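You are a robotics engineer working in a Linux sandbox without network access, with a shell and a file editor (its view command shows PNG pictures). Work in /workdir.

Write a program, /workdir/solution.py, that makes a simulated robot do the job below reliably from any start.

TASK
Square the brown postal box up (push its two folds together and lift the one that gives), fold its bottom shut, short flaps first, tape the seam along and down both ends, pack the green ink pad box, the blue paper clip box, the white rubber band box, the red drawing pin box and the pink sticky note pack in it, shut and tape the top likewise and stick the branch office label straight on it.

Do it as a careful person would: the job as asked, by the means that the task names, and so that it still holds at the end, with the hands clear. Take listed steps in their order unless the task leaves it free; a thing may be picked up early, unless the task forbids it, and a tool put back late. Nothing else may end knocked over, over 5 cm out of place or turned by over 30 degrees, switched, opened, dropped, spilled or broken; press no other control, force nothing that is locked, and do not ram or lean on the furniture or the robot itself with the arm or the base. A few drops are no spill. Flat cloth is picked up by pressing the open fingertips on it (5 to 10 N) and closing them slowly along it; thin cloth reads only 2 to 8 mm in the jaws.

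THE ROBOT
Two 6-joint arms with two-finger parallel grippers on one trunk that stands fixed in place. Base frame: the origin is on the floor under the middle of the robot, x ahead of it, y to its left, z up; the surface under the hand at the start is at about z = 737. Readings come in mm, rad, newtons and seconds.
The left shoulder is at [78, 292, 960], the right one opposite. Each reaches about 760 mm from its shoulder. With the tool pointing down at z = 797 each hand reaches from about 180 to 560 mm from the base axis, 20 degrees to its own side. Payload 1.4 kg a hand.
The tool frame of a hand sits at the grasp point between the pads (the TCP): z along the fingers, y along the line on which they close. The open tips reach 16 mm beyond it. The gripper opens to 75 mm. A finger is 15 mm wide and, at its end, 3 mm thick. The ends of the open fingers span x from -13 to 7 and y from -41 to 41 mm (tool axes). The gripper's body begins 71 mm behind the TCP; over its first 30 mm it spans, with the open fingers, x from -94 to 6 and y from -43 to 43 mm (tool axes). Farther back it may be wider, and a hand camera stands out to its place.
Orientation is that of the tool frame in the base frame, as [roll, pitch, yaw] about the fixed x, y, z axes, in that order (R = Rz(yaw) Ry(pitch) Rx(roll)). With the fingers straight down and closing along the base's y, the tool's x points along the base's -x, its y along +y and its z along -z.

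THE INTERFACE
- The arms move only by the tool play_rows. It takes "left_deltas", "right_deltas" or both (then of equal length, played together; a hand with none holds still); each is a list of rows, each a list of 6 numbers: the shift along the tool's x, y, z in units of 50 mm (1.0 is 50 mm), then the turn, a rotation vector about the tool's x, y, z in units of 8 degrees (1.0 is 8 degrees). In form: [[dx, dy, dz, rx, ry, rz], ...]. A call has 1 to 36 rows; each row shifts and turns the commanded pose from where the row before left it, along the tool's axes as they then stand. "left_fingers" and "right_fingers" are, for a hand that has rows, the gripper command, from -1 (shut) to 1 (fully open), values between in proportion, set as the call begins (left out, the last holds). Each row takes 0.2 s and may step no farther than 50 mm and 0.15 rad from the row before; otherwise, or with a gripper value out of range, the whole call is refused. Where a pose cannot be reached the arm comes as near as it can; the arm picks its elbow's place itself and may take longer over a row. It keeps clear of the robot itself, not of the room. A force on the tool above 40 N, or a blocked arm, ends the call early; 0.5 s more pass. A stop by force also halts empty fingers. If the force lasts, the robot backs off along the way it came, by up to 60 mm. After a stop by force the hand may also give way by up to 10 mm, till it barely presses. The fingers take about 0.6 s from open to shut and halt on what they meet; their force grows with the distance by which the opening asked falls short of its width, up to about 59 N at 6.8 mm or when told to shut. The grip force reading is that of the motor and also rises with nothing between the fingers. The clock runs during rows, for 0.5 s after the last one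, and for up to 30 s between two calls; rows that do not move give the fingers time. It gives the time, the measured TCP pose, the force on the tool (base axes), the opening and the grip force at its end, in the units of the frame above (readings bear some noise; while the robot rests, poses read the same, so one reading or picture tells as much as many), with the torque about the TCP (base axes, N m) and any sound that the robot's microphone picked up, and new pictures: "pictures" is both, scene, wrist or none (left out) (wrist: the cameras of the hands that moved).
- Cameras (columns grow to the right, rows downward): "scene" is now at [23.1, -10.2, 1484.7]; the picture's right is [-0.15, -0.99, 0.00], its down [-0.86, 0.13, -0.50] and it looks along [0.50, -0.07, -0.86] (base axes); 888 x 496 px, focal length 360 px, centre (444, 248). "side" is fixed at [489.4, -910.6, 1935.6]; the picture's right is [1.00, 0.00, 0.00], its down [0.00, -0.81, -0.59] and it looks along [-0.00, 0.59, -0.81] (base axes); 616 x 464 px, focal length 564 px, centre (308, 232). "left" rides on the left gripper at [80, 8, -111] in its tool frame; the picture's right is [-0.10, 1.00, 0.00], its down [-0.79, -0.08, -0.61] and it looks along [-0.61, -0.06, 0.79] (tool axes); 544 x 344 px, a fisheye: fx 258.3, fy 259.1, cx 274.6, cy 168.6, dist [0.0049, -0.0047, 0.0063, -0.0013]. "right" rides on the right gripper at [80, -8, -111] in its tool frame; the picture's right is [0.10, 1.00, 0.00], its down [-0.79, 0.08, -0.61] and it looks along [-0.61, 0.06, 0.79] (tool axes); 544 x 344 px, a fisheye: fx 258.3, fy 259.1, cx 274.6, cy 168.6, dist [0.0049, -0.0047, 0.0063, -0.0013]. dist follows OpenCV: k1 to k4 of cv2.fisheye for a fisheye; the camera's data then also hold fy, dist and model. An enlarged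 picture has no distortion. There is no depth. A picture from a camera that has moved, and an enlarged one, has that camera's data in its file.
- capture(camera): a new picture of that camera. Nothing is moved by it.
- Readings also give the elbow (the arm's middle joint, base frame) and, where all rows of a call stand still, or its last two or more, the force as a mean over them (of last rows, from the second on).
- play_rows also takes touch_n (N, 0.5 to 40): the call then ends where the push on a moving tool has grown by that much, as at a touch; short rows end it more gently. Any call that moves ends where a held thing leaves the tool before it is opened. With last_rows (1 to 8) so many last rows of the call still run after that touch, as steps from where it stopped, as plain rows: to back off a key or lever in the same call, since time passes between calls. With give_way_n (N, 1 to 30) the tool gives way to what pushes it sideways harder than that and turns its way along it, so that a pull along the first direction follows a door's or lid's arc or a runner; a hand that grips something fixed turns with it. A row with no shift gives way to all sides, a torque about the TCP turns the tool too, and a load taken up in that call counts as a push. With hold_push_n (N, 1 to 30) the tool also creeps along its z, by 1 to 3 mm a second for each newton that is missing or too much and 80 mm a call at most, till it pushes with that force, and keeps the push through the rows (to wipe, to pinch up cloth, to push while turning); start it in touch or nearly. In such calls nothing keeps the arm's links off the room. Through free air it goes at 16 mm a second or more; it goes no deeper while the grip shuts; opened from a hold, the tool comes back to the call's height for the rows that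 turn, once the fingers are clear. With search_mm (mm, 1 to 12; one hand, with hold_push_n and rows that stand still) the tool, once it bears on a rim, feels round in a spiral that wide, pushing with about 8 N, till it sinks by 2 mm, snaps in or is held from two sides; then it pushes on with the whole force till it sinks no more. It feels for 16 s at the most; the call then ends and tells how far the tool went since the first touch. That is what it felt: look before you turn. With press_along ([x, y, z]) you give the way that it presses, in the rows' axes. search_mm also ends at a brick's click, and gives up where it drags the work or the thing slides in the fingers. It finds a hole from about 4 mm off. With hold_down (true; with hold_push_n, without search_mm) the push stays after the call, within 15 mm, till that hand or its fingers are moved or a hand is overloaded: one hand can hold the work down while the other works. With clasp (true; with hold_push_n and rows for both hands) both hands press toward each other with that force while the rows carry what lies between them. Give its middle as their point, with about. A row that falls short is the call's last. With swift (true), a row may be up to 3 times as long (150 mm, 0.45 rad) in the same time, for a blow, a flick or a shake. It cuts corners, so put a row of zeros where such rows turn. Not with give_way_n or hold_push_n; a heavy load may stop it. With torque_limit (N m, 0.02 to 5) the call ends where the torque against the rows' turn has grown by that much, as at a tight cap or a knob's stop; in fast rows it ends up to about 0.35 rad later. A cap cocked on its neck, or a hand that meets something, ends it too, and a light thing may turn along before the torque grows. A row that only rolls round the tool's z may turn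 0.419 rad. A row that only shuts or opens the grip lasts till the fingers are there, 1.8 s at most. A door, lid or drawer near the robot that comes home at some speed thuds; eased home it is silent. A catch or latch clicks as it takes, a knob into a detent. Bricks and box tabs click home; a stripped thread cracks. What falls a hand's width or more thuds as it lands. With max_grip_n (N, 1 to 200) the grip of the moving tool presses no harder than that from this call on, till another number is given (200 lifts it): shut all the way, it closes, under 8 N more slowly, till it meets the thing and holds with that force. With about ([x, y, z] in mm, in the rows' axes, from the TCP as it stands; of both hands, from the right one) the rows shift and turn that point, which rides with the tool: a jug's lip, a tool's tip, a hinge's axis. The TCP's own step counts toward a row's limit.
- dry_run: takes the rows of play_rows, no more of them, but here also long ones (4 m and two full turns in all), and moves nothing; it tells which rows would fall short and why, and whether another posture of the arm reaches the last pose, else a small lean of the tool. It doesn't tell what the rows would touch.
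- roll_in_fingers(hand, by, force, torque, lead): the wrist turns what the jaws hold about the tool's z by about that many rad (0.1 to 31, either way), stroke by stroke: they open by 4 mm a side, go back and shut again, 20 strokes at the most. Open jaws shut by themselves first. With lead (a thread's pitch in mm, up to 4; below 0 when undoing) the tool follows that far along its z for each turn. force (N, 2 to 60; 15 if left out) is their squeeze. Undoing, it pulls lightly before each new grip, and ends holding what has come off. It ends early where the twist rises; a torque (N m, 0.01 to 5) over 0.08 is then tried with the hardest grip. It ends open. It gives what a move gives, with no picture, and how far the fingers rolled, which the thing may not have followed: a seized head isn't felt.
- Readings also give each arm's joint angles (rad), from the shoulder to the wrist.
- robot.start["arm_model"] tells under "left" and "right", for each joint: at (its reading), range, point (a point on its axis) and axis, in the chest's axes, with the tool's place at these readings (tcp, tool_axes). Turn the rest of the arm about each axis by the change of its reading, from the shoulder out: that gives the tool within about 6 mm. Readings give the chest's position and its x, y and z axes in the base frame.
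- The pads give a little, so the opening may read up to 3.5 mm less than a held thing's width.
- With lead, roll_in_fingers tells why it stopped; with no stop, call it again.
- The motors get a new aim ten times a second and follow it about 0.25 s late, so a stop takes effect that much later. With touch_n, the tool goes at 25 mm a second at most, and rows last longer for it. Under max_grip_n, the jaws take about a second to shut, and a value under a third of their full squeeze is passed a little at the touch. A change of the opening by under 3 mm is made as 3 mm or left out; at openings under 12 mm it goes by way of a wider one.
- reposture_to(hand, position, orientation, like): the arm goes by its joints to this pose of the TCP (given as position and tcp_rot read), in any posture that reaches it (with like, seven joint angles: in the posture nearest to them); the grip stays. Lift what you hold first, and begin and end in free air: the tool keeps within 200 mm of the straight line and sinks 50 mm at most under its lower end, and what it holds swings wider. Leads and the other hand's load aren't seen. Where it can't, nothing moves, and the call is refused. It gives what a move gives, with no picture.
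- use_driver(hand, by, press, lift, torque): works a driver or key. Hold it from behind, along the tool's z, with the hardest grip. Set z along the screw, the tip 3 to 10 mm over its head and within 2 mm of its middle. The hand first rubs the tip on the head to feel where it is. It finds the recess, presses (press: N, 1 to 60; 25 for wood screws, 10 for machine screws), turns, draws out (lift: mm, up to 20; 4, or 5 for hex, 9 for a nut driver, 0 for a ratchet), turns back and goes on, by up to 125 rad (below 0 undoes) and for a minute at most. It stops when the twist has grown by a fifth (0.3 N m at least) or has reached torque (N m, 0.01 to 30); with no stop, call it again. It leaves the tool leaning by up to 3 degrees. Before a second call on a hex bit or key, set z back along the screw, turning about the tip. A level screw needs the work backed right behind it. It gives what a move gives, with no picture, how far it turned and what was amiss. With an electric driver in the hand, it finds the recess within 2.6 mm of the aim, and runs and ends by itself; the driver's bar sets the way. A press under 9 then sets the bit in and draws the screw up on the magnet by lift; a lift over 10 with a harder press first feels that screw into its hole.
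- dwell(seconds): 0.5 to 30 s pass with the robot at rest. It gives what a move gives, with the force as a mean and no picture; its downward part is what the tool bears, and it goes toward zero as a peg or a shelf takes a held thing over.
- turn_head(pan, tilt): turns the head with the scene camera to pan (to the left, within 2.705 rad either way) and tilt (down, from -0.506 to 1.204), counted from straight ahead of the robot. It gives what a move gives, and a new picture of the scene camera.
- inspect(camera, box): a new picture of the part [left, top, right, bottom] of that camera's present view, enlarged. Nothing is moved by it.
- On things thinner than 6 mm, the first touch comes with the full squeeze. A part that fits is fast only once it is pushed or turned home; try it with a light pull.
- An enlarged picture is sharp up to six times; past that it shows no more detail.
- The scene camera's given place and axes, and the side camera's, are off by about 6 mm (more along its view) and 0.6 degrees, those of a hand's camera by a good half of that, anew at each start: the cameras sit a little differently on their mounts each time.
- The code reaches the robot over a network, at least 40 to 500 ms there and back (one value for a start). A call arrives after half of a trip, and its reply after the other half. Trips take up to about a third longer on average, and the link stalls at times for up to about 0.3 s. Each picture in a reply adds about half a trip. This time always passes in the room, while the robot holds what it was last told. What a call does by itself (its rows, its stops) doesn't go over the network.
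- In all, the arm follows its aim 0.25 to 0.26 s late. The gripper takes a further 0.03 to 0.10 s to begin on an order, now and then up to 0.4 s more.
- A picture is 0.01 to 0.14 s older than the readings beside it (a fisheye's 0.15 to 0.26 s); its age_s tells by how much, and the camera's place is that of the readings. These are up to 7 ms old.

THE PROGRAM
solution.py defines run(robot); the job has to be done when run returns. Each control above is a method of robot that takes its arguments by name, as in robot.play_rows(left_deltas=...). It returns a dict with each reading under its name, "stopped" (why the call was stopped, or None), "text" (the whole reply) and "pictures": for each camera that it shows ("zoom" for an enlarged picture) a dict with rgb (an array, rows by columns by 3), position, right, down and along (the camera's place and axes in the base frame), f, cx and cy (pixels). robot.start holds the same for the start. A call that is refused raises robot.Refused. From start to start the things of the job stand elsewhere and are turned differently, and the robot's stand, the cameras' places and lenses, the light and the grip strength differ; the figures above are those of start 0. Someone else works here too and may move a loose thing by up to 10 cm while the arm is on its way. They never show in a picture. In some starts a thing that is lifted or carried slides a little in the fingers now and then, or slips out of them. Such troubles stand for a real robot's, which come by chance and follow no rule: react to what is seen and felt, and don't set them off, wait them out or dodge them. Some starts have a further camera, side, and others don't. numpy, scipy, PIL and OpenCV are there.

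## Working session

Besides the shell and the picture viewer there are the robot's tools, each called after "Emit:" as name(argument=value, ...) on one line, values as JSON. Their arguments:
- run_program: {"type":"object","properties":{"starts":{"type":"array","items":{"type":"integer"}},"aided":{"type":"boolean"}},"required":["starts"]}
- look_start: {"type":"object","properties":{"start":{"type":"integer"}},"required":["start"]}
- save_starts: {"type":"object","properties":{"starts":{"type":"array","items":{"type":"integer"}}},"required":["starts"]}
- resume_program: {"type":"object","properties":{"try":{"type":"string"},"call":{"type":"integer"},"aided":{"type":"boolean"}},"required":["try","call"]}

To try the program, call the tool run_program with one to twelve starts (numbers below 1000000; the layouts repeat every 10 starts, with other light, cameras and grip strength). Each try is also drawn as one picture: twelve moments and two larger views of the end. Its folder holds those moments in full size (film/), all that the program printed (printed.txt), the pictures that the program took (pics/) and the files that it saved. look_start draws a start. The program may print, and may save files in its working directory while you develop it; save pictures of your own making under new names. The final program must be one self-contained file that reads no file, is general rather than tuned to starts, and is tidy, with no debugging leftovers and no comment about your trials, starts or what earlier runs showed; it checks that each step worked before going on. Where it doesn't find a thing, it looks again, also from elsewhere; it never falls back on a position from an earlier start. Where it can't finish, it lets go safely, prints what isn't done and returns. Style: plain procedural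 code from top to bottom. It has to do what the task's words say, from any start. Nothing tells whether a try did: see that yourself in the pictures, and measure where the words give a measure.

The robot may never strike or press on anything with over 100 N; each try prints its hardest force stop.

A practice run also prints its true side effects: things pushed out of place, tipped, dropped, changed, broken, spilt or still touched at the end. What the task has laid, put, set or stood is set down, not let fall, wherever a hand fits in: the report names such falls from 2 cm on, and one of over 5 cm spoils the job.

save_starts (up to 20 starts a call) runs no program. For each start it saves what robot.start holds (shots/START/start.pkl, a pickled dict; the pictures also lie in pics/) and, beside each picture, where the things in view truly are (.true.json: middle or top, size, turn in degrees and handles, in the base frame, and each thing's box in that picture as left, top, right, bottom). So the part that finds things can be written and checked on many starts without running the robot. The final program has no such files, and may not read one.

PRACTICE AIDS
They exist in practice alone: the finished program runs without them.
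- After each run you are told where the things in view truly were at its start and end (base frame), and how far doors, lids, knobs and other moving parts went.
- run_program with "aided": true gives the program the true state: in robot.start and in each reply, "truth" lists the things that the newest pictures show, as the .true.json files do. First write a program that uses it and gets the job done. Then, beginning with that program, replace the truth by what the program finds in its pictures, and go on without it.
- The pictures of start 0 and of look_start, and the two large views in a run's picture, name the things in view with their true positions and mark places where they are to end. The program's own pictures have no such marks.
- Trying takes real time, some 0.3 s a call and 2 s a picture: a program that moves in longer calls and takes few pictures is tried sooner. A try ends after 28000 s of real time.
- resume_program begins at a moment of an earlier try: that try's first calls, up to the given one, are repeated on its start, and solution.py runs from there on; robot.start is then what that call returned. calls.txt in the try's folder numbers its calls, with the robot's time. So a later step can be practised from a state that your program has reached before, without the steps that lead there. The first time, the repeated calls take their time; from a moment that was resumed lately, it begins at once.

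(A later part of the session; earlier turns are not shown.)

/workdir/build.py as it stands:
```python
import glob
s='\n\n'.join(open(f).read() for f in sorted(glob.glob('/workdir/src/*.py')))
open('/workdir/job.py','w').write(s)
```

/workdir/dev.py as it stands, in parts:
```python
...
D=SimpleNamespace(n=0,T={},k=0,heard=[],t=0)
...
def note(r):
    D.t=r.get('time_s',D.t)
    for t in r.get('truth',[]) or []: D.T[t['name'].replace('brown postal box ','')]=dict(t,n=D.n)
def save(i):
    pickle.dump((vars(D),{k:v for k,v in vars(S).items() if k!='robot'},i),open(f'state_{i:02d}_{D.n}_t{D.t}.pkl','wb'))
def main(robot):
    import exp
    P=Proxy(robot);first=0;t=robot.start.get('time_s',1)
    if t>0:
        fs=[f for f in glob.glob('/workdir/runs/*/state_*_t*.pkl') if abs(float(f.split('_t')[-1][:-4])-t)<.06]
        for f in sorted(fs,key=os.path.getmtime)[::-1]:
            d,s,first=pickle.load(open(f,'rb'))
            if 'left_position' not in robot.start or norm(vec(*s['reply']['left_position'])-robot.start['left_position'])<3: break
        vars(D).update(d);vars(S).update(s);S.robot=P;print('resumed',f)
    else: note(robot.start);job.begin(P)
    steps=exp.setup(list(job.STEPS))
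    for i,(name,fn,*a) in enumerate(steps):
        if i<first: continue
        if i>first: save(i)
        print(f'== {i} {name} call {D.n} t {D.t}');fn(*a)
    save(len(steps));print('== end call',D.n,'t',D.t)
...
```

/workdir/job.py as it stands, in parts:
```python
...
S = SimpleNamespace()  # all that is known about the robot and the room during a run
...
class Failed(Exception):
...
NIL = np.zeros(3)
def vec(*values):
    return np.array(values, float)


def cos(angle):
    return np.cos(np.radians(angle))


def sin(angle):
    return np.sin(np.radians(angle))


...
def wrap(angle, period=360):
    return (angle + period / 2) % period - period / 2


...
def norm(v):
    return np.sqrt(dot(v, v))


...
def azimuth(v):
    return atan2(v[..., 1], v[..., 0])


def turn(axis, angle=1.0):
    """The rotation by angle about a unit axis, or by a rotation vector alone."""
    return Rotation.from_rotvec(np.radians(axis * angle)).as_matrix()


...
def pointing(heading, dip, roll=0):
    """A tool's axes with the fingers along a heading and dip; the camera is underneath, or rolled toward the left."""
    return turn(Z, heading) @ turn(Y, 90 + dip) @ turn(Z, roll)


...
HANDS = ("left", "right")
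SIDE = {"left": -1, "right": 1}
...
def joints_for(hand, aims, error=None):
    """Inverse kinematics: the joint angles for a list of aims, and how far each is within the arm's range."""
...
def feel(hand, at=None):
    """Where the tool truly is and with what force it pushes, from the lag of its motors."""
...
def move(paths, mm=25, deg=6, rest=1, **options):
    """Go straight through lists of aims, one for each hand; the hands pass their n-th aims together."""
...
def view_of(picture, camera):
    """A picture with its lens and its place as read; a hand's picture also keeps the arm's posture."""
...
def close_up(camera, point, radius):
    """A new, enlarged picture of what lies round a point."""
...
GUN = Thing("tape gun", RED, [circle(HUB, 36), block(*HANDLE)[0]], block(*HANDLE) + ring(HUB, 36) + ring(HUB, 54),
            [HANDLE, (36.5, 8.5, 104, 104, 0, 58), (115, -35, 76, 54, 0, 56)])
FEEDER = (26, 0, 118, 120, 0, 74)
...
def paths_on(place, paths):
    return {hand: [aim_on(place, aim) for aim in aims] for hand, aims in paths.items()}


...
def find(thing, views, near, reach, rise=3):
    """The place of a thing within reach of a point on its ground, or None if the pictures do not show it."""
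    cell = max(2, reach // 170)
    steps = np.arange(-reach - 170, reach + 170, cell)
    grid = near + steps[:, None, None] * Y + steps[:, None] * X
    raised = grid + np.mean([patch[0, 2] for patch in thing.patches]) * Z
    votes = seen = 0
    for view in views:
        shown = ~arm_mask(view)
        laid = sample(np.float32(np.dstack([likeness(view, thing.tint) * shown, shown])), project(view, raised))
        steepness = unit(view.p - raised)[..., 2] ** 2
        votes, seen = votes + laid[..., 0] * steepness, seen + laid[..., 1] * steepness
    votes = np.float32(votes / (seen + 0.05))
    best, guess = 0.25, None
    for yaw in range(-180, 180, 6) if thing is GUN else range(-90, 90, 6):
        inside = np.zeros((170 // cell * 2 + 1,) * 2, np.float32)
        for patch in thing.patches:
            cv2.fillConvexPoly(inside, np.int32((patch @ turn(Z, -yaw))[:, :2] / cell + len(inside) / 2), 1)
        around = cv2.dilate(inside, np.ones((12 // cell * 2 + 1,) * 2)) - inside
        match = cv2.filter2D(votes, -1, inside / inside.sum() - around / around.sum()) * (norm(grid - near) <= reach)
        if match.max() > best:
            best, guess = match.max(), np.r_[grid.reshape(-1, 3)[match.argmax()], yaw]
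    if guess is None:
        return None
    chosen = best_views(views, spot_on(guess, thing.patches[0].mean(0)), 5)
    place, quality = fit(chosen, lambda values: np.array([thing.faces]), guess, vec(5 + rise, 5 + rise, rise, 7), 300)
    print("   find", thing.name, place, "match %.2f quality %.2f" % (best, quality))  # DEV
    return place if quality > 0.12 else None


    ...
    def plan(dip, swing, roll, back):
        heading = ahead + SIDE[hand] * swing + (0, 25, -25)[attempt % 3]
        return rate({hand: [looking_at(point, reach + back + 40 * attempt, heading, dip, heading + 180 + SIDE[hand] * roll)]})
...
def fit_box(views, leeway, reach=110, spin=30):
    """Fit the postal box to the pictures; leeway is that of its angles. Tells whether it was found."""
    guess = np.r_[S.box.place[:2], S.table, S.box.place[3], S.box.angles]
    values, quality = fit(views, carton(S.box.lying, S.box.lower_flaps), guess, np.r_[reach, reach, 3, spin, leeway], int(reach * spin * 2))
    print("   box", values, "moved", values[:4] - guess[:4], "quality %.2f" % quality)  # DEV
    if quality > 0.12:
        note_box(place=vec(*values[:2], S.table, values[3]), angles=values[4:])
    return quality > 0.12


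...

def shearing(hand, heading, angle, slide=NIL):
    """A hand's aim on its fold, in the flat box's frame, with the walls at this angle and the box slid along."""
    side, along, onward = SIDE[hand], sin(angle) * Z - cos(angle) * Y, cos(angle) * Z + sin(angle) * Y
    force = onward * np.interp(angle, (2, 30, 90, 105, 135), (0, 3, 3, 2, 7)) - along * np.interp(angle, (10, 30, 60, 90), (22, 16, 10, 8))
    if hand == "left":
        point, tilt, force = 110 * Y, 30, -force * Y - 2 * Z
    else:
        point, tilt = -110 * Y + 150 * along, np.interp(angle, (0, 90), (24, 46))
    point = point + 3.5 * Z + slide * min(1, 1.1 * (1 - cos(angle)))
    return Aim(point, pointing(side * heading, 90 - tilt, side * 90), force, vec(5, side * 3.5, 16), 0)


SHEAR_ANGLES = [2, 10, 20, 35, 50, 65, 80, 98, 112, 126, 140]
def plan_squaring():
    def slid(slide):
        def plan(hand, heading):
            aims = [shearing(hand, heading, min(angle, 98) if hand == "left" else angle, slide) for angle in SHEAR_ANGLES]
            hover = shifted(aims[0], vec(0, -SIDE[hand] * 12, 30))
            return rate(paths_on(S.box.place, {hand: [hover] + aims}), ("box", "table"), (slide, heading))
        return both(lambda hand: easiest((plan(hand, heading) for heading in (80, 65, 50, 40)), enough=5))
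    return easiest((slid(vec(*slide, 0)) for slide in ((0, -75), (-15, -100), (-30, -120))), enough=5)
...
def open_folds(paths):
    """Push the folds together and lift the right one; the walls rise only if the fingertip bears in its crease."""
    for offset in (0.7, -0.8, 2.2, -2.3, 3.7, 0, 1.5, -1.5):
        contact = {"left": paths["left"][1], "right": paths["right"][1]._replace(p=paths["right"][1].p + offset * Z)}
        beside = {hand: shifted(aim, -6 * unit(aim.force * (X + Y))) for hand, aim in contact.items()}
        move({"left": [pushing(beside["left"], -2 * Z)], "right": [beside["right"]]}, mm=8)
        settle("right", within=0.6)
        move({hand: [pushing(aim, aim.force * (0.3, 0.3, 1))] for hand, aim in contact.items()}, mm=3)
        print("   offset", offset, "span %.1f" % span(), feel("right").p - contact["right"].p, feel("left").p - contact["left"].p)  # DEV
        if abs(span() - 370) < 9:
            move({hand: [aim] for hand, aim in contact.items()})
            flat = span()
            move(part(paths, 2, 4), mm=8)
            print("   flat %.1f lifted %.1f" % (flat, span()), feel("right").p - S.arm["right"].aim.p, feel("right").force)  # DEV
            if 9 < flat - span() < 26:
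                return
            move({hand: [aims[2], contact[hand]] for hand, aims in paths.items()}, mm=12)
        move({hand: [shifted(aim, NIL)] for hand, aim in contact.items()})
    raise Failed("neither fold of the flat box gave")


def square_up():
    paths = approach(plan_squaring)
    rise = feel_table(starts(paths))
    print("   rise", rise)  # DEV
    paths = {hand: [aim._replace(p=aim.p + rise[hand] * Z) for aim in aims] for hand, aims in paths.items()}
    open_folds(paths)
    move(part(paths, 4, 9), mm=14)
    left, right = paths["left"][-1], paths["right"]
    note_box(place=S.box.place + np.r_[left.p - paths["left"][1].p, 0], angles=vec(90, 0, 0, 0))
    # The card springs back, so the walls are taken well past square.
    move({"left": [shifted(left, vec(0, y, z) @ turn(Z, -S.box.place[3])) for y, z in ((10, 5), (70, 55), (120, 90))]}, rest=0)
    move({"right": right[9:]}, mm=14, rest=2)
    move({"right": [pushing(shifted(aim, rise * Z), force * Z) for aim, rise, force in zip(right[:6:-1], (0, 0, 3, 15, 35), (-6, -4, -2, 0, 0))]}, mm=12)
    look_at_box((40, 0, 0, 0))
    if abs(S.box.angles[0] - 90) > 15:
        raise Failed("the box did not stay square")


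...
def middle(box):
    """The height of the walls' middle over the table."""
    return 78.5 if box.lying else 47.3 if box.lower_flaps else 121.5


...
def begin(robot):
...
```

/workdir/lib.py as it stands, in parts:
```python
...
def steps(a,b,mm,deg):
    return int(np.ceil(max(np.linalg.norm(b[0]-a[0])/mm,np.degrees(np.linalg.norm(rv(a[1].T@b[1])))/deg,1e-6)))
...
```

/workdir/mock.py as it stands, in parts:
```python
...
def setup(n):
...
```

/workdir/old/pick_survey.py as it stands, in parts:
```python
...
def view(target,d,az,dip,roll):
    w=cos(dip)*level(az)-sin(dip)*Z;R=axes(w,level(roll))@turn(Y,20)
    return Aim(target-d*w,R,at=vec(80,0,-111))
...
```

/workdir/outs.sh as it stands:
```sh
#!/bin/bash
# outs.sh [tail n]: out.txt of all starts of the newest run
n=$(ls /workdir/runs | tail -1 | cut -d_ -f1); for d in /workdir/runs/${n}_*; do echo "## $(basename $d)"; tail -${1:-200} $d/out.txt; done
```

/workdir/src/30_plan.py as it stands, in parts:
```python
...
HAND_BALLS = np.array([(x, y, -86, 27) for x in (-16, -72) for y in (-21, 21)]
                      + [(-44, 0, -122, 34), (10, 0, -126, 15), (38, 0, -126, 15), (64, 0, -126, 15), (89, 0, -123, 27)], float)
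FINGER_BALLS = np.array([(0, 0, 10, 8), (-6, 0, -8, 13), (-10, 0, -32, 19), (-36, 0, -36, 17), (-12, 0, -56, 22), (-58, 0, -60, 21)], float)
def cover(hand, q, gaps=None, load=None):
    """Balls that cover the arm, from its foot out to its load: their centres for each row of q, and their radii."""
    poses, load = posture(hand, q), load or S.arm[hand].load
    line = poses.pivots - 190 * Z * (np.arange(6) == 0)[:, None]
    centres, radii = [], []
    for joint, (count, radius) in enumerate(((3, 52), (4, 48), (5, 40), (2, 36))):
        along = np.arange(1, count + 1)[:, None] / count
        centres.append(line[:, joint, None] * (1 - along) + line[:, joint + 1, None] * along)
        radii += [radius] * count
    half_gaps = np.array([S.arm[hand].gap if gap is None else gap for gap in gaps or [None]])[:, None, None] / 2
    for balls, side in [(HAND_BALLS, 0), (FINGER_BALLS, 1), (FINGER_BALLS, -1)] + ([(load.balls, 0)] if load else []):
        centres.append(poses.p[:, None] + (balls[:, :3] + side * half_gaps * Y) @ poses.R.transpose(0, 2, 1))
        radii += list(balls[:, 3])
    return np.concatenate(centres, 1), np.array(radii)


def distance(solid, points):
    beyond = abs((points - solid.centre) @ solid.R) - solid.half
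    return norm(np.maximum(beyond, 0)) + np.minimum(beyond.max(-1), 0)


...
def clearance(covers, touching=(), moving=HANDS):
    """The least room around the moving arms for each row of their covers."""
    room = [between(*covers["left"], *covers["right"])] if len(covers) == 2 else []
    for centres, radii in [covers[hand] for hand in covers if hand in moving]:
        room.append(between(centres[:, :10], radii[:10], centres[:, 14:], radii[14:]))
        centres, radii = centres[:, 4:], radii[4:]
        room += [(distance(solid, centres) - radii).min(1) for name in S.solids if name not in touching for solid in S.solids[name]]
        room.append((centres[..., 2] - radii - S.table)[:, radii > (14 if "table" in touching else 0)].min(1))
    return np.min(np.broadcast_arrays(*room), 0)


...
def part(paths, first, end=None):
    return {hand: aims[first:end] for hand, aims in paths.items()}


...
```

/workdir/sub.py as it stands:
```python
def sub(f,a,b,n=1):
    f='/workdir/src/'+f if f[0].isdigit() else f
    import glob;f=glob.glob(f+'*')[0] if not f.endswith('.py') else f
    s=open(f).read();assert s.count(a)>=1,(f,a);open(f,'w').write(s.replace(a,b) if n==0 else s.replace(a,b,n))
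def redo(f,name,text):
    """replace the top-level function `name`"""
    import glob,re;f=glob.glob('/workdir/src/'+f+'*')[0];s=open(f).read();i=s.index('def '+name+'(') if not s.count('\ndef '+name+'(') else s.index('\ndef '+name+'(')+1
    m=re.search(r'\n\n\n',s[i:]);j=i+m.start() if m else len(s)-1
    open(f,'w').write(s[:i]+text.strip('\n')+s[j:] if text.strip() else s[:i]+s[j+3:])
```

```bash
cd /workdir && python3 - <<'E'
from sub import *
sub('60',"def shearing(hand, heading, angle, slide=NIL):","def shearing(hand, lean, angle, slide):")
sub('60',"point = point + 3.5 * Z + slide","point = point + vec(-22, 0, 3.5) + slide")
sub('60',"pointing(side * heading, 90 - tilt, side * 90), force, vec(5, side * 3.5, 16), 0)","turn(Y, -lean) @ turn(X, side * tilt) @ pointing(0, 90, side * 15), force, vec(7, side * 3.5, 16), 0)")
sub('60',"def plan(hand, heading):","def plan(hand, lean):");sub('60',"shearing(hand, heading,","shearing(hand, lean,");sub('60',"(slide, heading))","(slide, lean))")
sub('60',"(plan(hand, heading) for heading in (80, 65, 50, 40))","(plan(hand, lean) for lean in (10, 18, 26, 32, 38))")
sub('55',"(36.5, 8.5, 104, 104, 0, 58), ","*[(36.5, 8.5, *size, 0, 56) for size in ((106, 50), (86, 86), (50, 106))], ")
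E
python3 build.py; (python3 mock.py -v 6 & python3 mock.py -v 4 1 > /tmp/m4; wait; cat /tmp/m4)
```

```text
L 6 [457. -46. 742.   3.]
  1 square_up [-4 75  0] 0s {'r:tape g': -13} FAILED neither fold of the flat box g @ ease -4 ease -4
  sim 91s calls 52 cpu 0s
L 4 [556. 168. 730.  10.]
  1 square_up [-13  74   0] 0s {'r:tape g': -11} FAILED neither fold of the flat box g @ ease -1 ease -1
  sim 90s calls 52 cpu 0s
L 1 [568. 119. 744.  25.]
  1 square_up [-32  68   0] 0s  FAILED the arms have no room or reach @approach ease -11
  sim 0s calls 0 cpu 0s
```

```bash
cd /workdir && python3 - <<'E'
from sub import *
import re
s=open('src/30_plan.py').read()
s=re.sub(r'FINGER_BALLS = .*\n','''FINGER_BALLS = np.array([(3, 2, 12, 4.5), (-9, 2, 12, 4.5), (-2, 4, -8, 9), (-22, 4, -8, 8), (-4, 6, -32, 11), (-24, 6, -32, 11),
                         (-44, 5, -32, 9), (-6, 8, -58, 13), (-36, 8, -58, 13), (-68, 6, -58, 11)])
''',s)
s=s.replace("(FINGER_BALLS, -1)]","(FINGER_BALLS * vec(1, -1, 1, 1), -1)]").replace('(14 if "table"','(9 if "table"').replace("(89, 0, -123, 27)","(89, 0, -123, 24)")
open('src/30_plan.py','w').write(s)
sub('60',"vec(0, -SIDE[hand] * 12, 30)","vec(0, -SIDE[hand] * 7, 40)")
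sub('60',"move(part(paths, 2, 4), mm=8)","move(part(paths, 2, 5), mm=8)");sub('60',"[aims[2], contact[hand]]","[aims[3], aims[2], contact[hand]]");sub('60',"part(paths, 4, 9)","part(paths, 5, 9)")
E
cat > t2.py <<'E'
from mock import *
for n in(6,4,1):
  setup(n)
  for h in(10,18,26,32,38):
      a=paths_on(S.box.place,{'right':[shearing('right',h,x,vec(0,-75,0)) for x in SHEAR_ANGLES]});q,m=joints_for('right',a['right']);c,r=cover('right',q,[0])
      d=np.array([distance(s,c)-r for s in S.solids['tape gun']])
      print(n,h,m.round(),d.min().round(),np.array(np.unravel_index(d.argmin(),d.shape)))
E
python3 build.py;python3 t2.py
```

```text
6 10 [55. 53. 50. 44. 39. 37. 36. 34. 35. 36. 38.] -5.0 [ 3  0 39]
6 18 [54. 52. 49. 46. 42. 39. 35. 34. 36. 38. 39.] -5.0 [ 3  0 39]
6 26 [53. 51. 48. 44. 41. 38. 35. 34. 37. 39. 41.] -4.0 [ 3  0 38]
6 32 [47. 48. 47. 43. 40. 37. 34. 34. 37. 40. 43.] -2.0 [ 3  0 38]
6 38 [41. 42. 44. 43. 39. 36. 33. 34. 38. 41. 44.] 1.0 [ 3  0 39]
4 10 [-13. -13. -14. -16. -18. -20. -20. -22. -24. -26. -28.] -7.0 [ 2  0 39]
4 18 [  3.   3.   2.  -1. -10. -10. -10. -10. -12. -14. -17.] -9.0 [ 3  0 39]
4 26 [ 19.  19.  17.  15.  11.   8.   6.   3.   0. -10. -10.] -4.0 [ 3  0 39]
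4 32 [31. 30. 29. 26. 22. 19. 16. 13.  9.  6.  3.] -0.0 [ 3  0 39]
4 38 [41. 41. 40. 37. 33. 29. 26. 22. 18. 14. 11.] 2.0 [ 2  0 39]
1 10 [-53. -55. -57. -60. -63. -65. -66. -62. -57. -53. -50.] -5.0 [ 3  0 39]
1 18 [-37. -39. -41. -45. -49. -51. -52. -49. -44. -40. -37.] -7.0 [ 3  0 38]
1 26 [-21. -23. -26. -30. -34. -37. -38. -35. -30. -26. -23.] -7.0 [ 3  0 38]
1 32 [-10. -11. -14. -18. -22. -26. -28. -25. -20. -16. -13.] -7.0 [ 3  0 37]
1 38 [  3.   1.  -9. -10. -11. -15. -17. -14. -10. -10. -10.] -7.0 [ 3  0 37]
```

```bash
cd /workdir && python3 - <<'E'
from sub import *
sub('60',"vec(-22, 0, 3.5)","vec(-28, 0, 3.5)");sub('60',"(0, 90), (24, 46)","(0, 90), (19, 42)");sub('60',"(10, 18, 26, 32, 38)","(12, 20, 28, 34, 40, 45)")
sub('60',"enough=5","enough=3",0)
E
python3 build.py; (python3 mock.py -v 6 & python3 mock.py -v 4 1 > /tmp/m4; wait; cat /tmp/m4)
```

```text
L 6 [457. -46. 742.   3.]
  1 square_up [0 0 0] 0s {'r:tape g': -6} 
  2 stand_up [ 0  0 -9] 3s {'lq4': 1} 
  3 fold_flaps [ 0  0 -9] 2s {'lq5': 3} 
  4 turn_for_taping [  2 -40  54] 1s  
  5 turn_gun_aside [  2 -40  54] 1s  
  6 tape_seam [  2 -40  54] 2s  
  7 turn_back [ 27 -39  -9] 1s  
  8 lay_over [46 83  3] 3s  
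  9 stand_upright [-77  36   3] 2s  
  10 pack [-77  36   3] 1s {'l:pink s': -19} 
  11 pack [-77  36   3] 0s {'l:red dr': -15} 
  12 pack [-77  36   3] 0s {'l:blue p': -14} 
  13 pack [-77  36   3] 0s {'lq4': 0, 'l:green ': -13} 
  14 pack [-77  36   3] 0s {'lq4': 1, 'l:white ': -17} 
  15 set_for_folding [-77  36   3] 0s  
  16 fold_flaps [-77  36   3] 1s {'lq4': -2} 
  17 turn_for_taping [  2 -40  42] 1s  
  18 tape_seam [  2 -40  42] 3s  
  19 turn_gun_home [  2 -40  42] 0s  
  20 turn_for_labelling [ 0  0 -9] 0s  
  21 stick_label [ 0  0 -9] 0s  
  sim 542s calls 193 cpu 21s
L 4 [556. 168. 730.  10.]
  1 square_up [0 0 0] 0s {'r:tape g': -3} 
  2 stand_up [-67 -52  -5] 1s {'lq4': 2} 
  3 fold_flaps [-67 -52  -5] 1s {'rreach': 1, 'lq5': -4, 'lq6': -22} 
  4 turn_for_taping [-35 -87  46] 4s  
  5 turn_gun_aside [-35 -87  46] 1s  
  6 tape_seam [-35 -87  46] 4s {'rreach': 1, 'arms': -6} 
  7 turn_back [-35 -87  -5] 2s  
  8 lay_over [-88  66   7] 3s {'rq4': 3, 'rreach': 0, 'rq3': -1} 
  9 stand_upright [-74 -13  -5] 3s {'rreach': 0, 'rq4': 3, 'lq4': 0} 
  10 pack [-74 -13  -5] 0s {'lq4': 3, 'l:pink s': -19} 
  11 pack [-74 -13  -5] 0s {'l:white ': -17} 
  12 pack [-74 -13  -5] 0s {'l:green ': -13} 
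  13 pack [-74 -13  -5] 0s {'lq4': -4, 'l:blue p': -13} 
  14 pack [-74 -13  -5] 0s {'lq4': -2, 'l:red dr': -15} 
  15 set_for_folding [-74 -13  -5] 0s  
  16 fold_flaps [-74 -13  -5] 1s {'rreach': 2, 'lq6': -58} 
  17 turn_for_taping [-74 -13  -5] 3s  FAILED the arms have no room or reach @place_for ease -4
  sim 424s calls 154 cpu 23s
L 1 [568. 119. 744.  25.]
  1 square_up [-32  68   0] 0s  FAILED the arms have no room or reach @approach ease -6
  sim 0s calls 0 cpu 0s
```

```bash
cd /workdir && grep -n "def seebox" -B32 -A8 lib.py | cut -c1-260
```

```text
253-        if 'now' in t and t['n']>=S.n-2 and n not in('back wall','left wall'): o+=' '+''.join(w[0] for w in n.split()[:2])+'=%d'%t['now']
254-    b=boxpose();print(S.n,tag,*((b[0],'yaw %.0f'%np.degrees(np.arctan2(b[1][1,0],b[1][0,0])),'w',b[1][:,1]*57.3) if b else ()),o)
255-cs=lambda a:np.cos(np.radians(a));sn=lambda a:np.sin(np.radians(a))
256-def chain(h,keys,mm=25,deg=6):
257-    P=[];a=S.des[h]
258-    for b in keys: P+=interp(a,b,steps(a,b,mm,deg));a=b
259-    return P
260-def play(paths,bias=None,**kw):
261-    n=len(next(iter(paths.values())));b0=dict(S.bias);rows={h:[] for h in paths};worst={h:(99,0) for h in paths}
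262-    for k in range(n):
263-        T={}
264-        for h,P in paths.items():
265-            t=P[k];ext=push(h,t[:2],*t[2:]) if len(t)>2 else np.zeros(6)
266-            t=t[:2];q,m,_=ik(h,*t)
267-            if S.v.get('load'+h): ext=ext+push(h,t,S.v['load'+h][0]*Z,S.v['load'+h][1])
268-            if m<worst[h][0]: worst[h]=(m,q)
269-            d=q-S.qd[h];S.sg[h]=S.sg[h]+(np.sign(d)-S.sg[h])*np.minimum(1,abs(d)/.4);S.qd[h]=q;S.des[h]=t
270-            if bias and h in bias: S.bias[h]=b0[h]+(bias[h]-b0[h])*(k+1)/n
271-            T[h]=fk(h,np.clip(q+FR*S.sg[h]+S.bias[h]+ext,np.maximum(LO,A(-999,-999,20,-999,-999,-999)),HI))
272-        m=max(steps(S.cmd[h],T[h],48,8.3) for h in T)
273-        for h in T:
274-            for p,R in interp(S.cmd[h],T[h],m):
275-                c=S.cmd[h];rows[h].append([float(v) for v in np.r_[c[1].T@(p-c[0])/50,np.degrees(rv(c[1].T@R))/8]]);S.cmd[h]=(p,R)
276-    for h in paths:
277-        if worst[h][0]<0: print('MARGIN',S.n+1,h,round(worst[h][0],1),worst[h][1])
278-    for i in range(0,len(rows[h]),36):
279-        S.last=S.robot.play_rows(**kw,**{h+'_deltas':rows[h][i:i+36] for h in paths});S.n+=1;note(S.last)
280-        if S.last['stopped']:
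281-            print('STOPPED',S.last['stopped'])
282-            for h in paths: resync(h)
283-            note(S.last);break
284-    return S.last
285:def seebox(name,C,yaw,cam='side',half=160):
286-    """picture + true centre and yaw (mod 180, nearest to the guess)"""
287-    look(name,C+30*Z,half,[cam]);b=boxpose()
288-    if not b: return C,yaw
289-    y=np.degrees(np.arctan2(b[1][1,0],b[1][0,0]));return b[0],yaw+(y-yaw+90)%180-90
290-def exerted(h,at=A(0,0,12)):
291-    """force the tool exerts, from the joints' lag behind their command (friction not removed)"""
292-    p,R=pose(h);q=joints(h);J=jac(h,q);r=R@at/1000
293-    Jp=J[:3]+np.cross(J[3:].T,r).T;d=ik(h,*S.cmd[h])[0]-q
```

```bash
cd /workdir && sed -n 225,252p lib.py | cut -c1-260
```

```text
    if c.get('model')=='fisheye':
        d=np.hypot(a,b)+1e-9;k=c['dist'];t=d.copy()
        for _ in range(5): t=d/(1+k[0]*t**2+k[1]*t**4+k[2]*t**6+k[3]*t**8)
        a,b,z=a/d*np.sin(t),b/d*np.sin(t),np.cos(t)
    r=a[:,None]*c['right']+b[:,None]*c['down']+z[:,None]*c['along']
    return r/np.linalg.norm(r,axis=1)[:,None]
def on_plane(c,uv,z):
    r=rays(c,uv);return c['position']+r*((z-c['position'][2])/r[:,2])[:,None]
def tri(*obs):
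    M=np.zeros((3,3));b=np.zeros(3)
    for c,uv in obs:
        r=rays(c,uv)[0];Pm=np.eye(3)-np.outer(r,r);M+=Pm;b+=Pm@c['position']
    return np.linalg.solve(M,b)

PARTS={'brown postal box':('centre',(0,0,-76.7)),'back wall':('centre',(0,0,76.7)),'right wall':('centre',(111.7,0,0)),'left wall':('centre',(-111.7,0,0))}
for _e,_s in (('bottom',-1),('top',1)):
    PARTS.update({f'front {_e} flap':('pivot',(0,45.5*_s,-76.7)),f'back {_e} flap':('pivot',(0,45.5*_s,76.7)),f'right {_e} flap':('pivot',(111.7,41.5*_s,0)),f'left {_e} flap':('pivot',(-111.7,41.5*_s,0))})
def boxpose(age=2):
    """true centre and axes [u,w,n] of the squared carton"""
    k=[n for n in PARTS if n in S.T and S.T[n]['n']>=S.n-age]
    if len(k)<3: return None
    a=np.array([PARTS[n][1] for n in k],float);b=np.array([S.T[n][PARTS[n][0]] for n in k])
    R=Rot.align_vectors(b-b.mean(0),a-a.mean(0))[0].as_matrix()
    return b.mean(0)-R@a.mean(0),R
def boxstate(tag):
    o=''
    for n in sorted(S.T,key=lambda n:n.split()[::-1]):
        t=S.T[n]
```

```bash
cd /workdir && cat >> dev.py <<'E'
PARTS={'brown postal box':('centre',(0,0,-76.7)),'back wall':('centre',(0,0,76.7)),'right wall':('centre',(111.7,0,0)),'left wall':('centre',(-111.7,0,0))}
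for _e,_s in (('bottom',-1),('top',1)):
    PARTS.update({f'front {_e} flap':('pivot',(0,45.5*_s,-76.7)),f'back {_e} flap':('pivot',(0,45.5*_s,76.7)),f'right {_e} flap':('pivot',(111.7,41.5*_s,0)),f'left {_e} flap':('pivot',(-111.7,41.5*_s,0))})
def boxpose(age=2):
    k=[n for n in PARTS if n in D.T and D.T[n]['n']>=D.n-age and PARTS[n][0] in D.T[n]]
    if len(k)<3: return None
    th=shear();a=np.array([PARTS[n][1] for n in k],float);b=np.array([D.T[n][PARTS[n][0]] for n in k])
    h=np.clip(a[:,2]+75,0,150);e=a[:,0]-np.clip(a[:,0],-110,110);a[:,0]+=h*cos(th)+e*(sin(th)-1);a[:,2]+=h*(sin(th)-1)-e*cos(th)
    R=Rotation.align_vectors(b-b.mean(0),a-a.mean(0))[0].as_matrix()
    return b.mean(0)-R@a.mean(0),R
def shear():
    c=[(D.T[n]['n'],180-D.T[n]['now'] if n=='back wall' else D.T[n]['now']) for n in('back wall','left wall','right wall') if n in D.T];return max(c)[1] if c else 90
def boxline(age=2):
    o=''.join(' '+''.join(w[0] for w in n.split()[:2])+'=%d'%D.T[n]['now'] for n in sorted(D.T,key=lambda n:n.split()[::-1]) if 'flap' in n and D.T[n]['n']>=D.n-age and abs(D.T[n]['now'])>2.5);b=boxpose(age)
    if not b: return '?'+o
    d=(b[0]-S.box.place[:3]-middle(S.box)*Z)@turn(Z,S.box.place[3]);tilt=np.degrees(np.arccos(min(1,abs(b[1][2]).max())))
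    return '%s yaw%+.1f'%(d,wrap(azimuth(b[1][:,0])+90-S.box.place[3],180))+(' TILT%.0f'%tilt if tilt>1.5 else '')+' w=%d'%shear()+o
def snap(name,point=None,radius=170,cam=None):
    pics=D.first;cam=cam or('side' if 'side' in pics else 'scene');point=S.box.place[:3]+(middle(S.box)+25)*Z if point is None else point
    if cam=='side' and cam not in S.view: S.view[cam]=view_of(pics[cam],cam)
    v=job.close_up(cam,point,radius);Image.fromarray(v.rgb).save(f'{D.n:03d}_{name.replace(" ","_")}.png');return v
def trace(name):
    if not D.trace: return
    snap(name);print(D.n,name,boxline(0),'|',*[f'{h[0]}{(feel(h).p-S.arm[h].aim.p).round().astype(int)}F{feel(h).force.round().astype(int)}' for h in HANDS if norm(S.arm[h].aim.force)>0])
job.trace=trace;D.trace=True
_fit_box=job.fit_box
def fit_box(views,*a):
    before=copy.deepcopy(S.box);r=_fit_box(views,*a)
    if hasattr(S,'robot'):
        print(D.n,'   true',boxline());pickle.dump((views,a,before,S.table,copy.deepcopy(D.T),D.n),open(f'fit_{D.n:03d}.pkl','wb'))
    return r
job.fit_box=fit_box
E
python3 - <<'E'
from sub import *
sub('dev.py',"else: note(robot.start);job.begin(P)","else: note(robot.start);D.first=robot.start['pictures'];job.begin(P)")
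sub('dev.py',"if k!='robot'},i)","if k!='robot' and (k!='views' or i==1)},i)")
sub('55','''print("   box", values, "moved", values[:4] - guess[:4], "quality %.2f" % quality)''','''print("   box", values[[0, 1, 3, 4, 5, 6, 7]].round().astype(int), "moved", (values - guess)[[0, 1, 3]].round().astype(int), "q %.2f" % quality, end=" ")''')
sub('55','''print("   find", thing.name, place, "match %.2f quality %.2f" % (best, quality))''','''print("   find", thing.name[:5], place, "m %.2f q %.2f" % (best, quality)) if rise < 10 or best < .45 or quality < .25 else None''')
E
cat > exp.py <<'E'
from dev import *
def setup(steps): return steps[:5]
E
python3 build.py
```

```text
(no output)
```

Emit:
run_program(starts=[6,0], aided=true)

```text
start 6: the program ran to its end; ended at 118 s after 36 calls; force stops 0; side effects: none; picture: runs/039_start6/film.png
truly, at the start (base frame, mm): brown postal box middle [453.0, 29.0, 744.0], turned -87.0 degrees; green ink pad box middle [482.0, 236.0, 761.0], turned 87.0 degrees; brown postal box inside top [413.0, 27.0, 820.0], turned -87.0 degrees; blue paper clip box middle [592.0, 231.0, 763.0], turned 87.0 degrees; white rubber band box middle [418.0, 329.0, 765.0], turned 87.0 degrees; red drawing pin box middle [600.0, 320.0, 764.0], turned 87.0 degrees; pink sticky note pack middle [512.0, 324.0, 766.0], turned 87.0 degrees; branch office label middle [492.0, -503.0, 817.0], turned -90.0 degrees; brown postal box back bottom flap middle [377.0, -125.0, 753.0], turned to 0.0 degrees (shut 90.0, open 0.0); brown postal box right bottom flap middle [383.0, -160.0, 746.0], turned to -0.0 degrees (shut 90.0, open 0.0); goods board middle [506.0, 280.0, 746.0], turned 87.0 degrees; brown postal box front bottom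 flap middle [369.0, 25.0, 744.0], turned to 0.0 degrees (shut 90.0, open 0.0); brown postal box left bottom flap middle [371.0, 60.0, 750.0], turned to 0.0 degrees (shut 90.0, open 0.0); brown postal box back wall middle [461.0, -120.0, 753.0], turned to 178.0 degrees (shut 90.0, open 0.0); brown postal box right wall middle [463.0, -156.0, 746.0], turned to 2.0 degrees (shut 90.0, open 0.0); brown postal box left wall middle [451.0, 64.0, 750.0], turned to 2.0 degrees (shut 90.0, open 0.0)
truly, at the end (base frame, mm): green ink pad box middle [482.0, 236.0, 761.0], turned 87.0 degrees; brown postal box inside top [410.0, 84.0, 820.0], turned -93.0 degrees; blue paper clip box middle [592.0, 231.0, 763.0], turned 87.0 degrees; white rubber band box middle [418.0, 329.0, 765.0], turned 87.0 degrees; red drawing pin box middle [600.0, 321.0, 764.0], turned 87.0 degrees; pink sticky note pack middle [512.0, 325.0, 766.0], turned 87.0 degrees; branch office label middle [492.0, -503.0, 817.0], turned -90.0 degrees; brown postal box back bottom flap middle [359.0, -62.0, 775.0], turned to 0.0 degrees (shut 90.0, open 0.0); brown postal box left bottom flap middle [371.0, 122.0, 761.0], turned to 0.1 degrees (shut 90.0, open 0.0); brown postal box left wall middle [451.0, 118.0, 761.0], turned to 10.5 degrees (shut 90.0, open 0.0); brown postal box right bottom flap middle [361.0, -98.0, 757.0], turned to 0.1 degrees (shut 90.0, open 0.0); brown postal box front bottom flap middle [366.0, 86.0, 744.0], turned to 0.2 degrees (shut 90.0, open 0.0); brown postal box back wall middle [443.0, -65.0, 775.0], turned to 169.5 degrees (shut 90.0, open 0.0); brown postal box left top flap middle [531.0, 115.0, 761.0], turned to 0.1 degrees (shut 90.0, open 0.0); brown postal box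 right wall middle [441.0, -102.0, 757.0], turned to 10.5 degrees (shut 90.0, open 0.0); brown postal box front top flap middle [533.0, 78.0, 744.0], turned to 0.1 degrees (shut 90.0, open 0.0)
truly, parts that move: brown postal box back bottom flap turns from 90 (shut) to 0 (open) degrees: 0 at the start, 0 to 0 on the way, 0 at the end; brown postal box right bottom flap turns from 90 (shut) to 0 (open) degrees: -0 at the start, -0 to 0.1 on the way, 0.1 at the end; brown postal box front bottom flap turns from 90 (shut) to 0 (open) degrees: 0 at the start, 0 to 0.2 on the way, 0.2 at the end; brown postal box left bottom flap turns from 90 (shut) to 0 (open) degrees: 0 at the start, 0 to 0.1 on the way, 0.1 at the end; brown postal box back wall turns from 90 (shut) to 0 (open) degrees: 178 at the start, 101.7 to 178 on the way, 169.5 at the end; brown postal box right wall turns from 90 (shut) to 0 (open) degrees: 2 at the start, 2 to 78.3 on the way, 10.5 at the end; brown postal box left wall turns from 90 (shut) to 0 (open) degrees: 2 at the start, 2 to 78.3 on the way, 10.5 at the end; brown postal box back top flap turns from 90 (shut) to 0 (open) degrees: 0 at the start, 0 to 0 on the way, 0 at the end

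start 0: the program ran to its end; ended at 125 s after 35 calls; force stops 0; side effects: none; picture: runs/039_start0/film.png
truly, at the start (base frame, mm): green ink pad box middle [494.0, 313.0, 755.0], turned -99.0 degrees; brown postal box inside top [389.0, 20.0, 815.0], turned -99.0 degrees; blue paper clip box middle [385.0, 330.0, 757.0], turned -99.0 degrees; white rubber band box middle [547.0, 213.0, 759.0], turned -99.0 degrees; red drawing pin box middle [367.0, 242.0, 758.0], turned -99.0 degrees; pink sticky note pack middle [454.0, 228.0, 760.0], turned -99.0 degrees; branch office label middle [359.0, -502.0, 812.0], turned -75.0 degrees; brown postal box back bottom flap middle [323.0, -121.0, 747.0], turned to 0.0 degrees (shut 90.0, open 0.0); brown postal box front bottom flap middle [345.0, 27.0, 738.0], turned to 0.0 degrees (shut 90.0, open 0.0); brown postal box left bottom flap middle [355.0, 61.0, 745.0], turned to 0.0 degrees (shut 90.0, open 0.0); brown postal box back wall middle [405.0, -134.0, 747.0], turned to 178.0 degrees (shut 90.0, open 0.0); brown postal box left wall middle [434.0, 49.0, 745.0], turned to 2.0 degrees (shut 90.0, open 0.0); brown postal box back top flap middle [488.0, -147.0, 747.0], turned to 0.0 degrees (shut 90.0, open 0.0); brown postal box front top flap middle [511.0, 1.0, 738.0], turned to 0.0 degrees (shut 90.0, open 0.0); brown postal box left top flap middle [513.0, 37.0, 745.0], turned to 0.0 degrees (shut 90.0, open 0.0); goods board middle [465.0, 272.0, 740.0], turned -99.0 degrees
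truly, at the end (base frame, mm): brown postal box middle [442.0, 64.0, 738.0], turned -105.0 degrees; green ink pad box middle [494.0, 313.0, 755.0], turned -99.0 degrees; brown postal box inside top [403.0, 75.0, 815.0], turned -105.0 degrees; blue paper clip box middle [385.0, 330.0, 757.0], turned -99.0 degrees; white rubber band box middle [547.0, 213.0, 759.0], turned -99.0 degrees; red drawing pin box middle [367.0, 242.0, 758.0], turned -99.0 degrees; pink sticky note pack middle [454.0, 228.0, 760.0], turned -99.0 degrees; branch office label middle [359.0, -502.0, 812.0], turned -75.0 degrees; brown postal box left bottom flap middle [374.0, 119.0, 749.0], turned to 0.1 degrees (shut 90.0, open 0.0); brown postal box back bottom flap middle [322.0, -58.0, 755.0], turned to 0.0 degrees (shut 90.0, open 0.0); brown postal box front bottom flap middle [361.0, 86.0, 739.0], turned to 0.4 degrees (shut 90.0, open 0.0); brown postal box right bottom flap middle [317.0, -94.0, 745.0], turned to 0.0 degrees (shut 90.0, open 0.0); brown postal box left wall middle [451.0, 99.0, 749.0], turned to 5.0 degrees (shut 90.0, open 0.0); brown postal box back wall middle [403.0, -80.0, 755.0], turned to 175.0 degrees (shut 90.0, open 0.0); brown postal box left top flap middle [528.0, 78.0, 748.0], turned to 0.2 degrees (shut 90.0, open 0.0); brown postal box front top flap middle [523.0, 43.0, 738.0], turned to -0.0 degrees (shut 90.0, open 0.0)
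truly, parts that move: brown postal box back bottom flap turns from 90 (shut) to 0 (open) degrees: 0 at the start, 0 to 0 on the way, 0 at the end; brown postal box front bottom flap turns from 90 (shut) to 0 (open) degrees: 0 at the start, 0 to 0.4 on the way, 0.4 at the end; brown postal box left bottom flap turns from 90 (shut) to 0 (open) degrees: 0 at the start, 0 to 0.1 on the way, 0.1 at the end; brown postal box back wall turns from 90 (shut) to 0 (open) degrees: 178 at the start, 103.3 to 178 on the way, 175 at the end; brown postal box left wall turns from 90 (shut) to 0 (open) degrees: 2 at the start, 2 to 76.7 on the way, 5 at the end; brown postal box back top flap turns from 90 (shut) to 0 (open) degrees: 0 at the start, 0 to 0 on the way, 0 at the end; brown postal box front top flap turns from 90 (shut) to 0 (open) degrees: 0 at the start, 0 to 0 on the way, -0 at the end; brown postal box left top flap turns from 90 (shut) to 0 (open) degrees: 0 at the start, 0 to 0.2 on the way, 0.2 at the end
```

```bash
cd /workdir && ./outs.sh
```

```text
## 039_start0
== 0 looking round call 0 t 0.0
   box [431  19  -8   2   0   0   0] moved [ 15 -14  -8] q 0.21 14    true [-2.5 -5.5  0.4] yaw-0.4 w=2
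== 1 squaring the box up call 14 t 47.1
   ease 3
   box [430  19  -9   2   0   0   0] moved [-1  0  0] q 0.24 16    true [-1.5 -5.   0.5] yaw-0.3 w=2
   rise {'left': np.float64(0.08926757333267687), 'right': np.float64(-1.3188776837158684)}
   offset 0.7 span 366.6 [-2.3  4.2 -0.4] [-5.2  1.3  0.1]
   flat 370.6 lifted 349.6 [-1.2  5.6  1.6] [-4.5  8.1  2.1]
   box [416 -78 -16  95   0   0   0] moved [ -4 -22  -8] q 0.03 31    true [  4.5 121.7   0.4] yaw-6.5 w=5
   box [419 -79 -14  81   0   0   0] moved [ -1 -24  -6] q 0.06 33    true [  4.4 121.6   0.5] yaw-6.5 w=5
   box [414 -73 -15  91   0   0   0] moved [ -5 -18  -6] q 0.03 35    true [  4.5 121.7   0.4] yaw-6.5 w=5
35 124.3   File "/workdir/job.py", line 1143, in square_up
    look_at_box((40, 0, 0, 0))
    ~~~~~~~~~~~^^^^^^^^^^^^^^^
  File "/workdir/job.py", line 994, in look_at_box
    raise Failed("the postal box was not found as it should stand")
job.Failed: the postal box was not found as it should stand

## 039_start6
== 0 looking round call 0 t 0.0
   box [448  30   3   2   0   0   0] moved [-40  -9   3] q 0.21 14    true [ 4.3 -0.7  3.3] yaw-0.0 w=2
== 1 squaring the box up call 14 t 45.2
   box [449  28   3   2   0   0   0] moved [ 0 -1 -1] q 0.24 16    true [3.9 0.7 3.3] yaw+0.5 w=2
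   ease 4
   rise {'left': np.float64(0.1845098201915789), 'right': np.float64(0.24655589508233788)}
   offset 0.7 span 367.4 [-6.6  4.5 -1.5] [-2.3  2.  -0.5]
   flat 369.7 lifted 356.4 [-22.4  -0.7 -17.9] [-0.6 12.6 -0.3]
   box [415 -66  -4 100   0   0   0] moved [-37 -20  -6] q 0.01 32    true [  3.  128.6   3.3] yaw-5.3 w=10
   box [440 -65  -3  75   0   0   0] moved [-12 -18  -6] q 0.00 34    true [  2.7 128.6   3.3] yaw-5.2 w=10
   box [319 121   2  88   0   0   0] moved [-133  168   -1] q 0.00 36    true [  3.  128.6   3.3] yaw-5.3 w=10
36 118.1   File "/workdir/job.py", line 1143, in square_up
    look_at_box((40, 0, 0, 0))
    ~~~~~~~~~~~^^^^^^^^^^^^^^^
  File "/workdir/job.py", line 994, in look_at_box
    raise Failed("the postal box was not found as it should stand")
job.Failed: the postal box was not found as it should stand
```

```bash
cd /workdir && ls runs/039_start6/film; sed -n 20,32p runs/039_start6/calls.txt | tr '\n' ';'; cat runs/008_start6/exp.txt; cut -c1-150 runs/008_start6/out.txt
```

```text
00_0s.png
01_6s.png
02_20s.png
03_30s.png
04_38s.png
05_45s.png
06_83s.png
07_89s.png
08_95s.png
09_104s.png
10_118s.png
11_118s.png
20 82.8 s play_rows;21 83.8 s play_rows;22 84.8 s play_rows;23 85.8 s play_rows;24 87.0 s play_rows;25 88.7 s play_rows;26 91.8 s play_rows;27 94.7 s play_rows;28 96.9 s play_rows;29 99.6 s play_rows;30 104.0 s play_rows;31 107.2 s play_rows;32 107.3 s inspect;from lib import *
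def run(robot):
    init(robot,('007_start6',38))
    L,P,u,w=[S.v[k] for k in 'LPuw']
    def at(a,r=0):
        t=.4+.4*min(a,90)/90;RR=frame(-Z*np.cos(t)-u*np.sin(t),x=-w)
        return tip(P+3*Z+(150+r)*(u*np.cos(np.radians(a))+Z*np.sin(np.radians(a))),RR)
    a0=6
    for a1,f in ((20,10),(45,4),(70,3),(90,3)):
        path=[at(a) for a in np.linspace(a0,a1,8)[1:]]
        d=unit(path[-1][0]-L)
        t=.55+.3*a1/90;RL=frame(-Z*np.cos(t)+u*np.sin(t),x=-w);TL=tip(L-4*u-4*Z,RL)
        play({'right':path,'left':interp(S.des['left'],TL,7)},bias={'right':push('right',path[-1],-f*d),'left':push('left',TL,f*u-2*Z)});show(f'arc{a1}');look(f'c{a1}',P+50*Z,cams=['scene']);a0=a1
    play({'right':[at(a,3) for a in np.linspace(a0,60,8)[1:]]},bias={'right':np.zeros(6)});show('back');look('back',P+50*Z)
39 arc20 l p [445.3 159.7 753.7] dp [-0.5 -7.4  2.6] dq [ 0.7 -0.4  0.3 -0.7 -0.7  0.8] F [-0.2, 7.8, 2.6] gap 0.0
39 arc20 r p [ 462.4 -212.5  799.9] dp [ -3.3   1.6 -10.5] dq [ 0.5  1.1  0.2 -0.6  1.   0.2] F [0.6, -9.1, -0.8] gap 0.0
40 c20 inside [416.0, 45.0, 821.0] -88.0  rbf=0 lbf=0 bw=165 rw=14 lw=14 rtf=0 ltf=0
41 arc45 l p [444.9 166.1 752.1] dp [-0.8 -2.   1.9] dq [ 0.  -0.1  0.2 -0.  -0.5  0.2] F [-2.1, 4.6, 4.4] gap 0.0
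41 arc45 r p [ 468.3 -198.9  853. ] dp [  4.3 -18.1 -11.3] dq [-1.   0.5  0.  -0.7  4.4 -0.7] F [0.9, -7.6, 0.2] gap 0.0
42 c45 inside [416.0, 60.0, 836.0] -87.0  rbf=0 lbf=0 bw=165 rw=14 lw=14 rtf=0 ltf=0
43 arc70 l p [446.3 171.7 753.4] dp [0.6 2.6 4.1] dq [-0.2 -0.9  0.2  0.5  0.7  0.3] F [-1.6, 4.1, 6.0] gap 0.0
43 arc70 r p [ 459.2 -131.5  893.3] dp [-2.  -4.  -4.8] dq [-0.1  0.3  0.2  0.6  1.2 -0.6] F [0.0, -3.3, 1.0] gap 0.0
44 c70 inside [406.0, 49.0, 822.0] -86.0  rbf=0 lbf=0 bw=115 rw=64 lw=64 rtf=0 ltf=0
45 arc90 l p [446.4 169.8 756.2] dp [ 0.8 -0.   7.6] dq [-0.1 -1.2  0.3  0.5 -0.1  0.8] F [-2.9, 3.5, 7.5] gap 0.0
45 arc90 r p [454.5 -74.3 910. ] dp [-4.1  3.   3.9] dq [ 0.3 -0.2 -0.   0.8 -0.8  0.1] F [3.0, -1.6, 3.6] gap 0.0
46 c90 inside [407.0, 45.0, 825.0] -86.0  rbf=0 lbf=0 bw=89 rw=90 lw=90 rtf=0 ltf=0
47 back l p [446.4 168.8 757.1] dp [ 0.8 -1.   8.5] dq [-0.1 -1.   0.3  0.5 -0.9  0.8] F [-2.6, 1.8, 6.3] gap 0.0
47 back r p [ 462.6 -149.6  893.6] dp [0.1 2.5 3.5] dq [ 0.2 -0.8  0.7 -0.8 -0.4  0.5] F [-0.4, 0.6, 0.9] gap 0.0
49 back inside [408.0, 45.0, 823.0] -86.0  bbf=0 lbf=0 bw=149 rw=30 lw=30 ltf=0 btf=0
calls 49
```

```bash
cd /workdir && python3 - <<'E'
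from sub import *
sub('60',"    move(part(paths, 5, 9), mm=14)\n","""    trace("35")  # DEV
    for k in range(5, 9): move(part(paths, k, k + 1), mm=14); trace(f"a{k}")  # DEV
""")
E
python3 build.py; ls runs/039_start6/state*; cat > exp.py <<'E'
from dev import *
def setup(steps):
    job.look_at_box=lambda *a:1/0
    return steps[:5]
E
```

```text
runs/039_start6/state_01_14_t45.2.pkl
```

Emit:
resume_program(try="039_start6", call=14, aided=true)

```text
start 6: the program ran to its end; ended at 79 s after 24 calls; force stops 0; side effects: none; picture: runs/040_start6/film.png
truly, at the start (base frame, mm): brown postal box middle [453.0, 29.0, 744.0], turned -87.0 degrees; green ink pad box middle [482.0, 236.0, 761.0], turned 87.0 degrees; brown postal box inside top [413.0, 27.0, 820.0], turned -87.0 degrees; blue paper clip box middle [592.0, 231.0, 763.0], turned 87.0 degrees; white rubber band box middle [418.0, 329.0, 765.0], turned 87.0 degrees; red drawing pin box middle [600.0, 320.0, 764.0], turned 87.0 degrees; pink sticky note pack middle [512.0, 324.0, 766.0], turned 87.0 degrees; branch office label middle [492.0, -503.0, 817.0], turned -90.0 degrees; brown postal box back bottom flap middle [377.0, -125.0, 753.0], turned to 0.0 degrees (shut 90.0, open 0.0); brown postal box right bottom flap middle [383.0, -160.0, 746.0], turned to -0.0 degrees (shut 90.0, open 0.0); goods board middle [506.0, 280.0, 746.0], turned 87.0 degrees; brown postal box front bottom flap middle [369.0, 25.0, 744.0], turned to 0.0 degrees (shut 90.0, open 0.0); brown postal box left bottom flap middle [371.0, 60.0, 750.0], turned to 0.0 degrees (shut 90.0, open 0.0); brown postal box back wall middle [461.0, -120.0, 753.0], turned to 178.0 degrees (shut 90.0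, open 0.0); brown postal box right wall middle [463.0, -156.0, 746.0], turned to 2.0 degrees (shut 90.0, open 0.0); brown postal box left wall middle [451.0, 64.0, 750.0], turned to 2.0 degrees (shut 90.0, open 0.0)
truly, at the end (base frame, mm): brown postal box middle [457.0, 80.0, 744.0], turned -94.0 degrees; green ink pad box middle [482.0, 236.0, 761.0], turned 87.0 degrees; brown postal box inside top [418.0, 82.0, 820.0], turned -94.0 degrees; blue paper clip box middle [592.0, 231.0, 763.0], turned 87.0 degrees; white rubber band box middle [418.0, 329.0, 765.0], turned 87.0 degrees; red drawing pin box middle [600.0, 320.0, 764.0], turned 87.0 degrees; pink sticky note pack middle [512.0, 324.0, 766.0], turned 87.0 degrees; branch office label middle [492.0, -503.0, 817.0], turned -90.0 degrees; brown postal box left bottom flap middle [380.0, 122.0, 760.0], turned to 0.0 degrees (shut 90.0, open 0.0); brown postal box left wall middle [460.0, 116.0, 760.0], turned to 9.8 degrees (shut 90.0, open 0.0); brown postal box front bottom flap middle [374.0, 86.0, 744.0], turned to 0.0 degrees (shut 90.0, open 0.0); goods board middle [506.0, 280.0, 746.0], turned 87.0 degrees; brown postal box left top flap middle [540.0, 110.0, 760.0], turned to 0.0 degrees (shut 90.0, open 0.0); brown postal box front top flap middle [541.0, 73.0, 744.0], turned to 0.0 degrees (shut 90.0, open 0.0); brown postal box right wall middle [444.0, -104.0, 756.0], turned to 9.8 degrees (shut 90.0, open 0.0); brown postal box back wall middle [447.0, -68.0, 773.0], turned to 170.2 degrees (shut 90.0, open 0.0)
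truly, parts that move: brown postal box back bottom flap turns from 90 (shut) to 0 (open) degrees: 0 at the start, 0 to 0.1 on the way, 0.1 at the end; brown postal box right bottom flap turns from 90 (shut) to 0 (open) degrees: -0 at the start, -0 to -0 on the way, -0 at the end; brown postal box front bottom flap turns from 90 (shut) to 0 (open) degrees: 0 at the start, 0 to 0 on the way, 0 at the end; brown postal box left bottom flap turns from 90 (shut) to 0 (open) degrees: 0 at the start, 0 to 0 on the way, 0 at the end; brown postal box back wall turns from 90 (shut) to 0 (open) degrees: 178 at the start, 102.6 to 178 on the way, 170.2 at the end; brown postal box right wall turns from 90 (shut) to 0 (open) degrees: 2 at the start, 2 to 77.4 on the way, 9.8 at the end; brown postal box left wall turns from 90 (shut) to 0 (open) degrees: 2 at the start, 2 to 77.4 on the way, 9.8 at the end; brown postal box back top flap turns from 90 (shut) to 0 (open) degrees: 0 at the start, 0 to 0.1 on the way, 0.1 at the end
```

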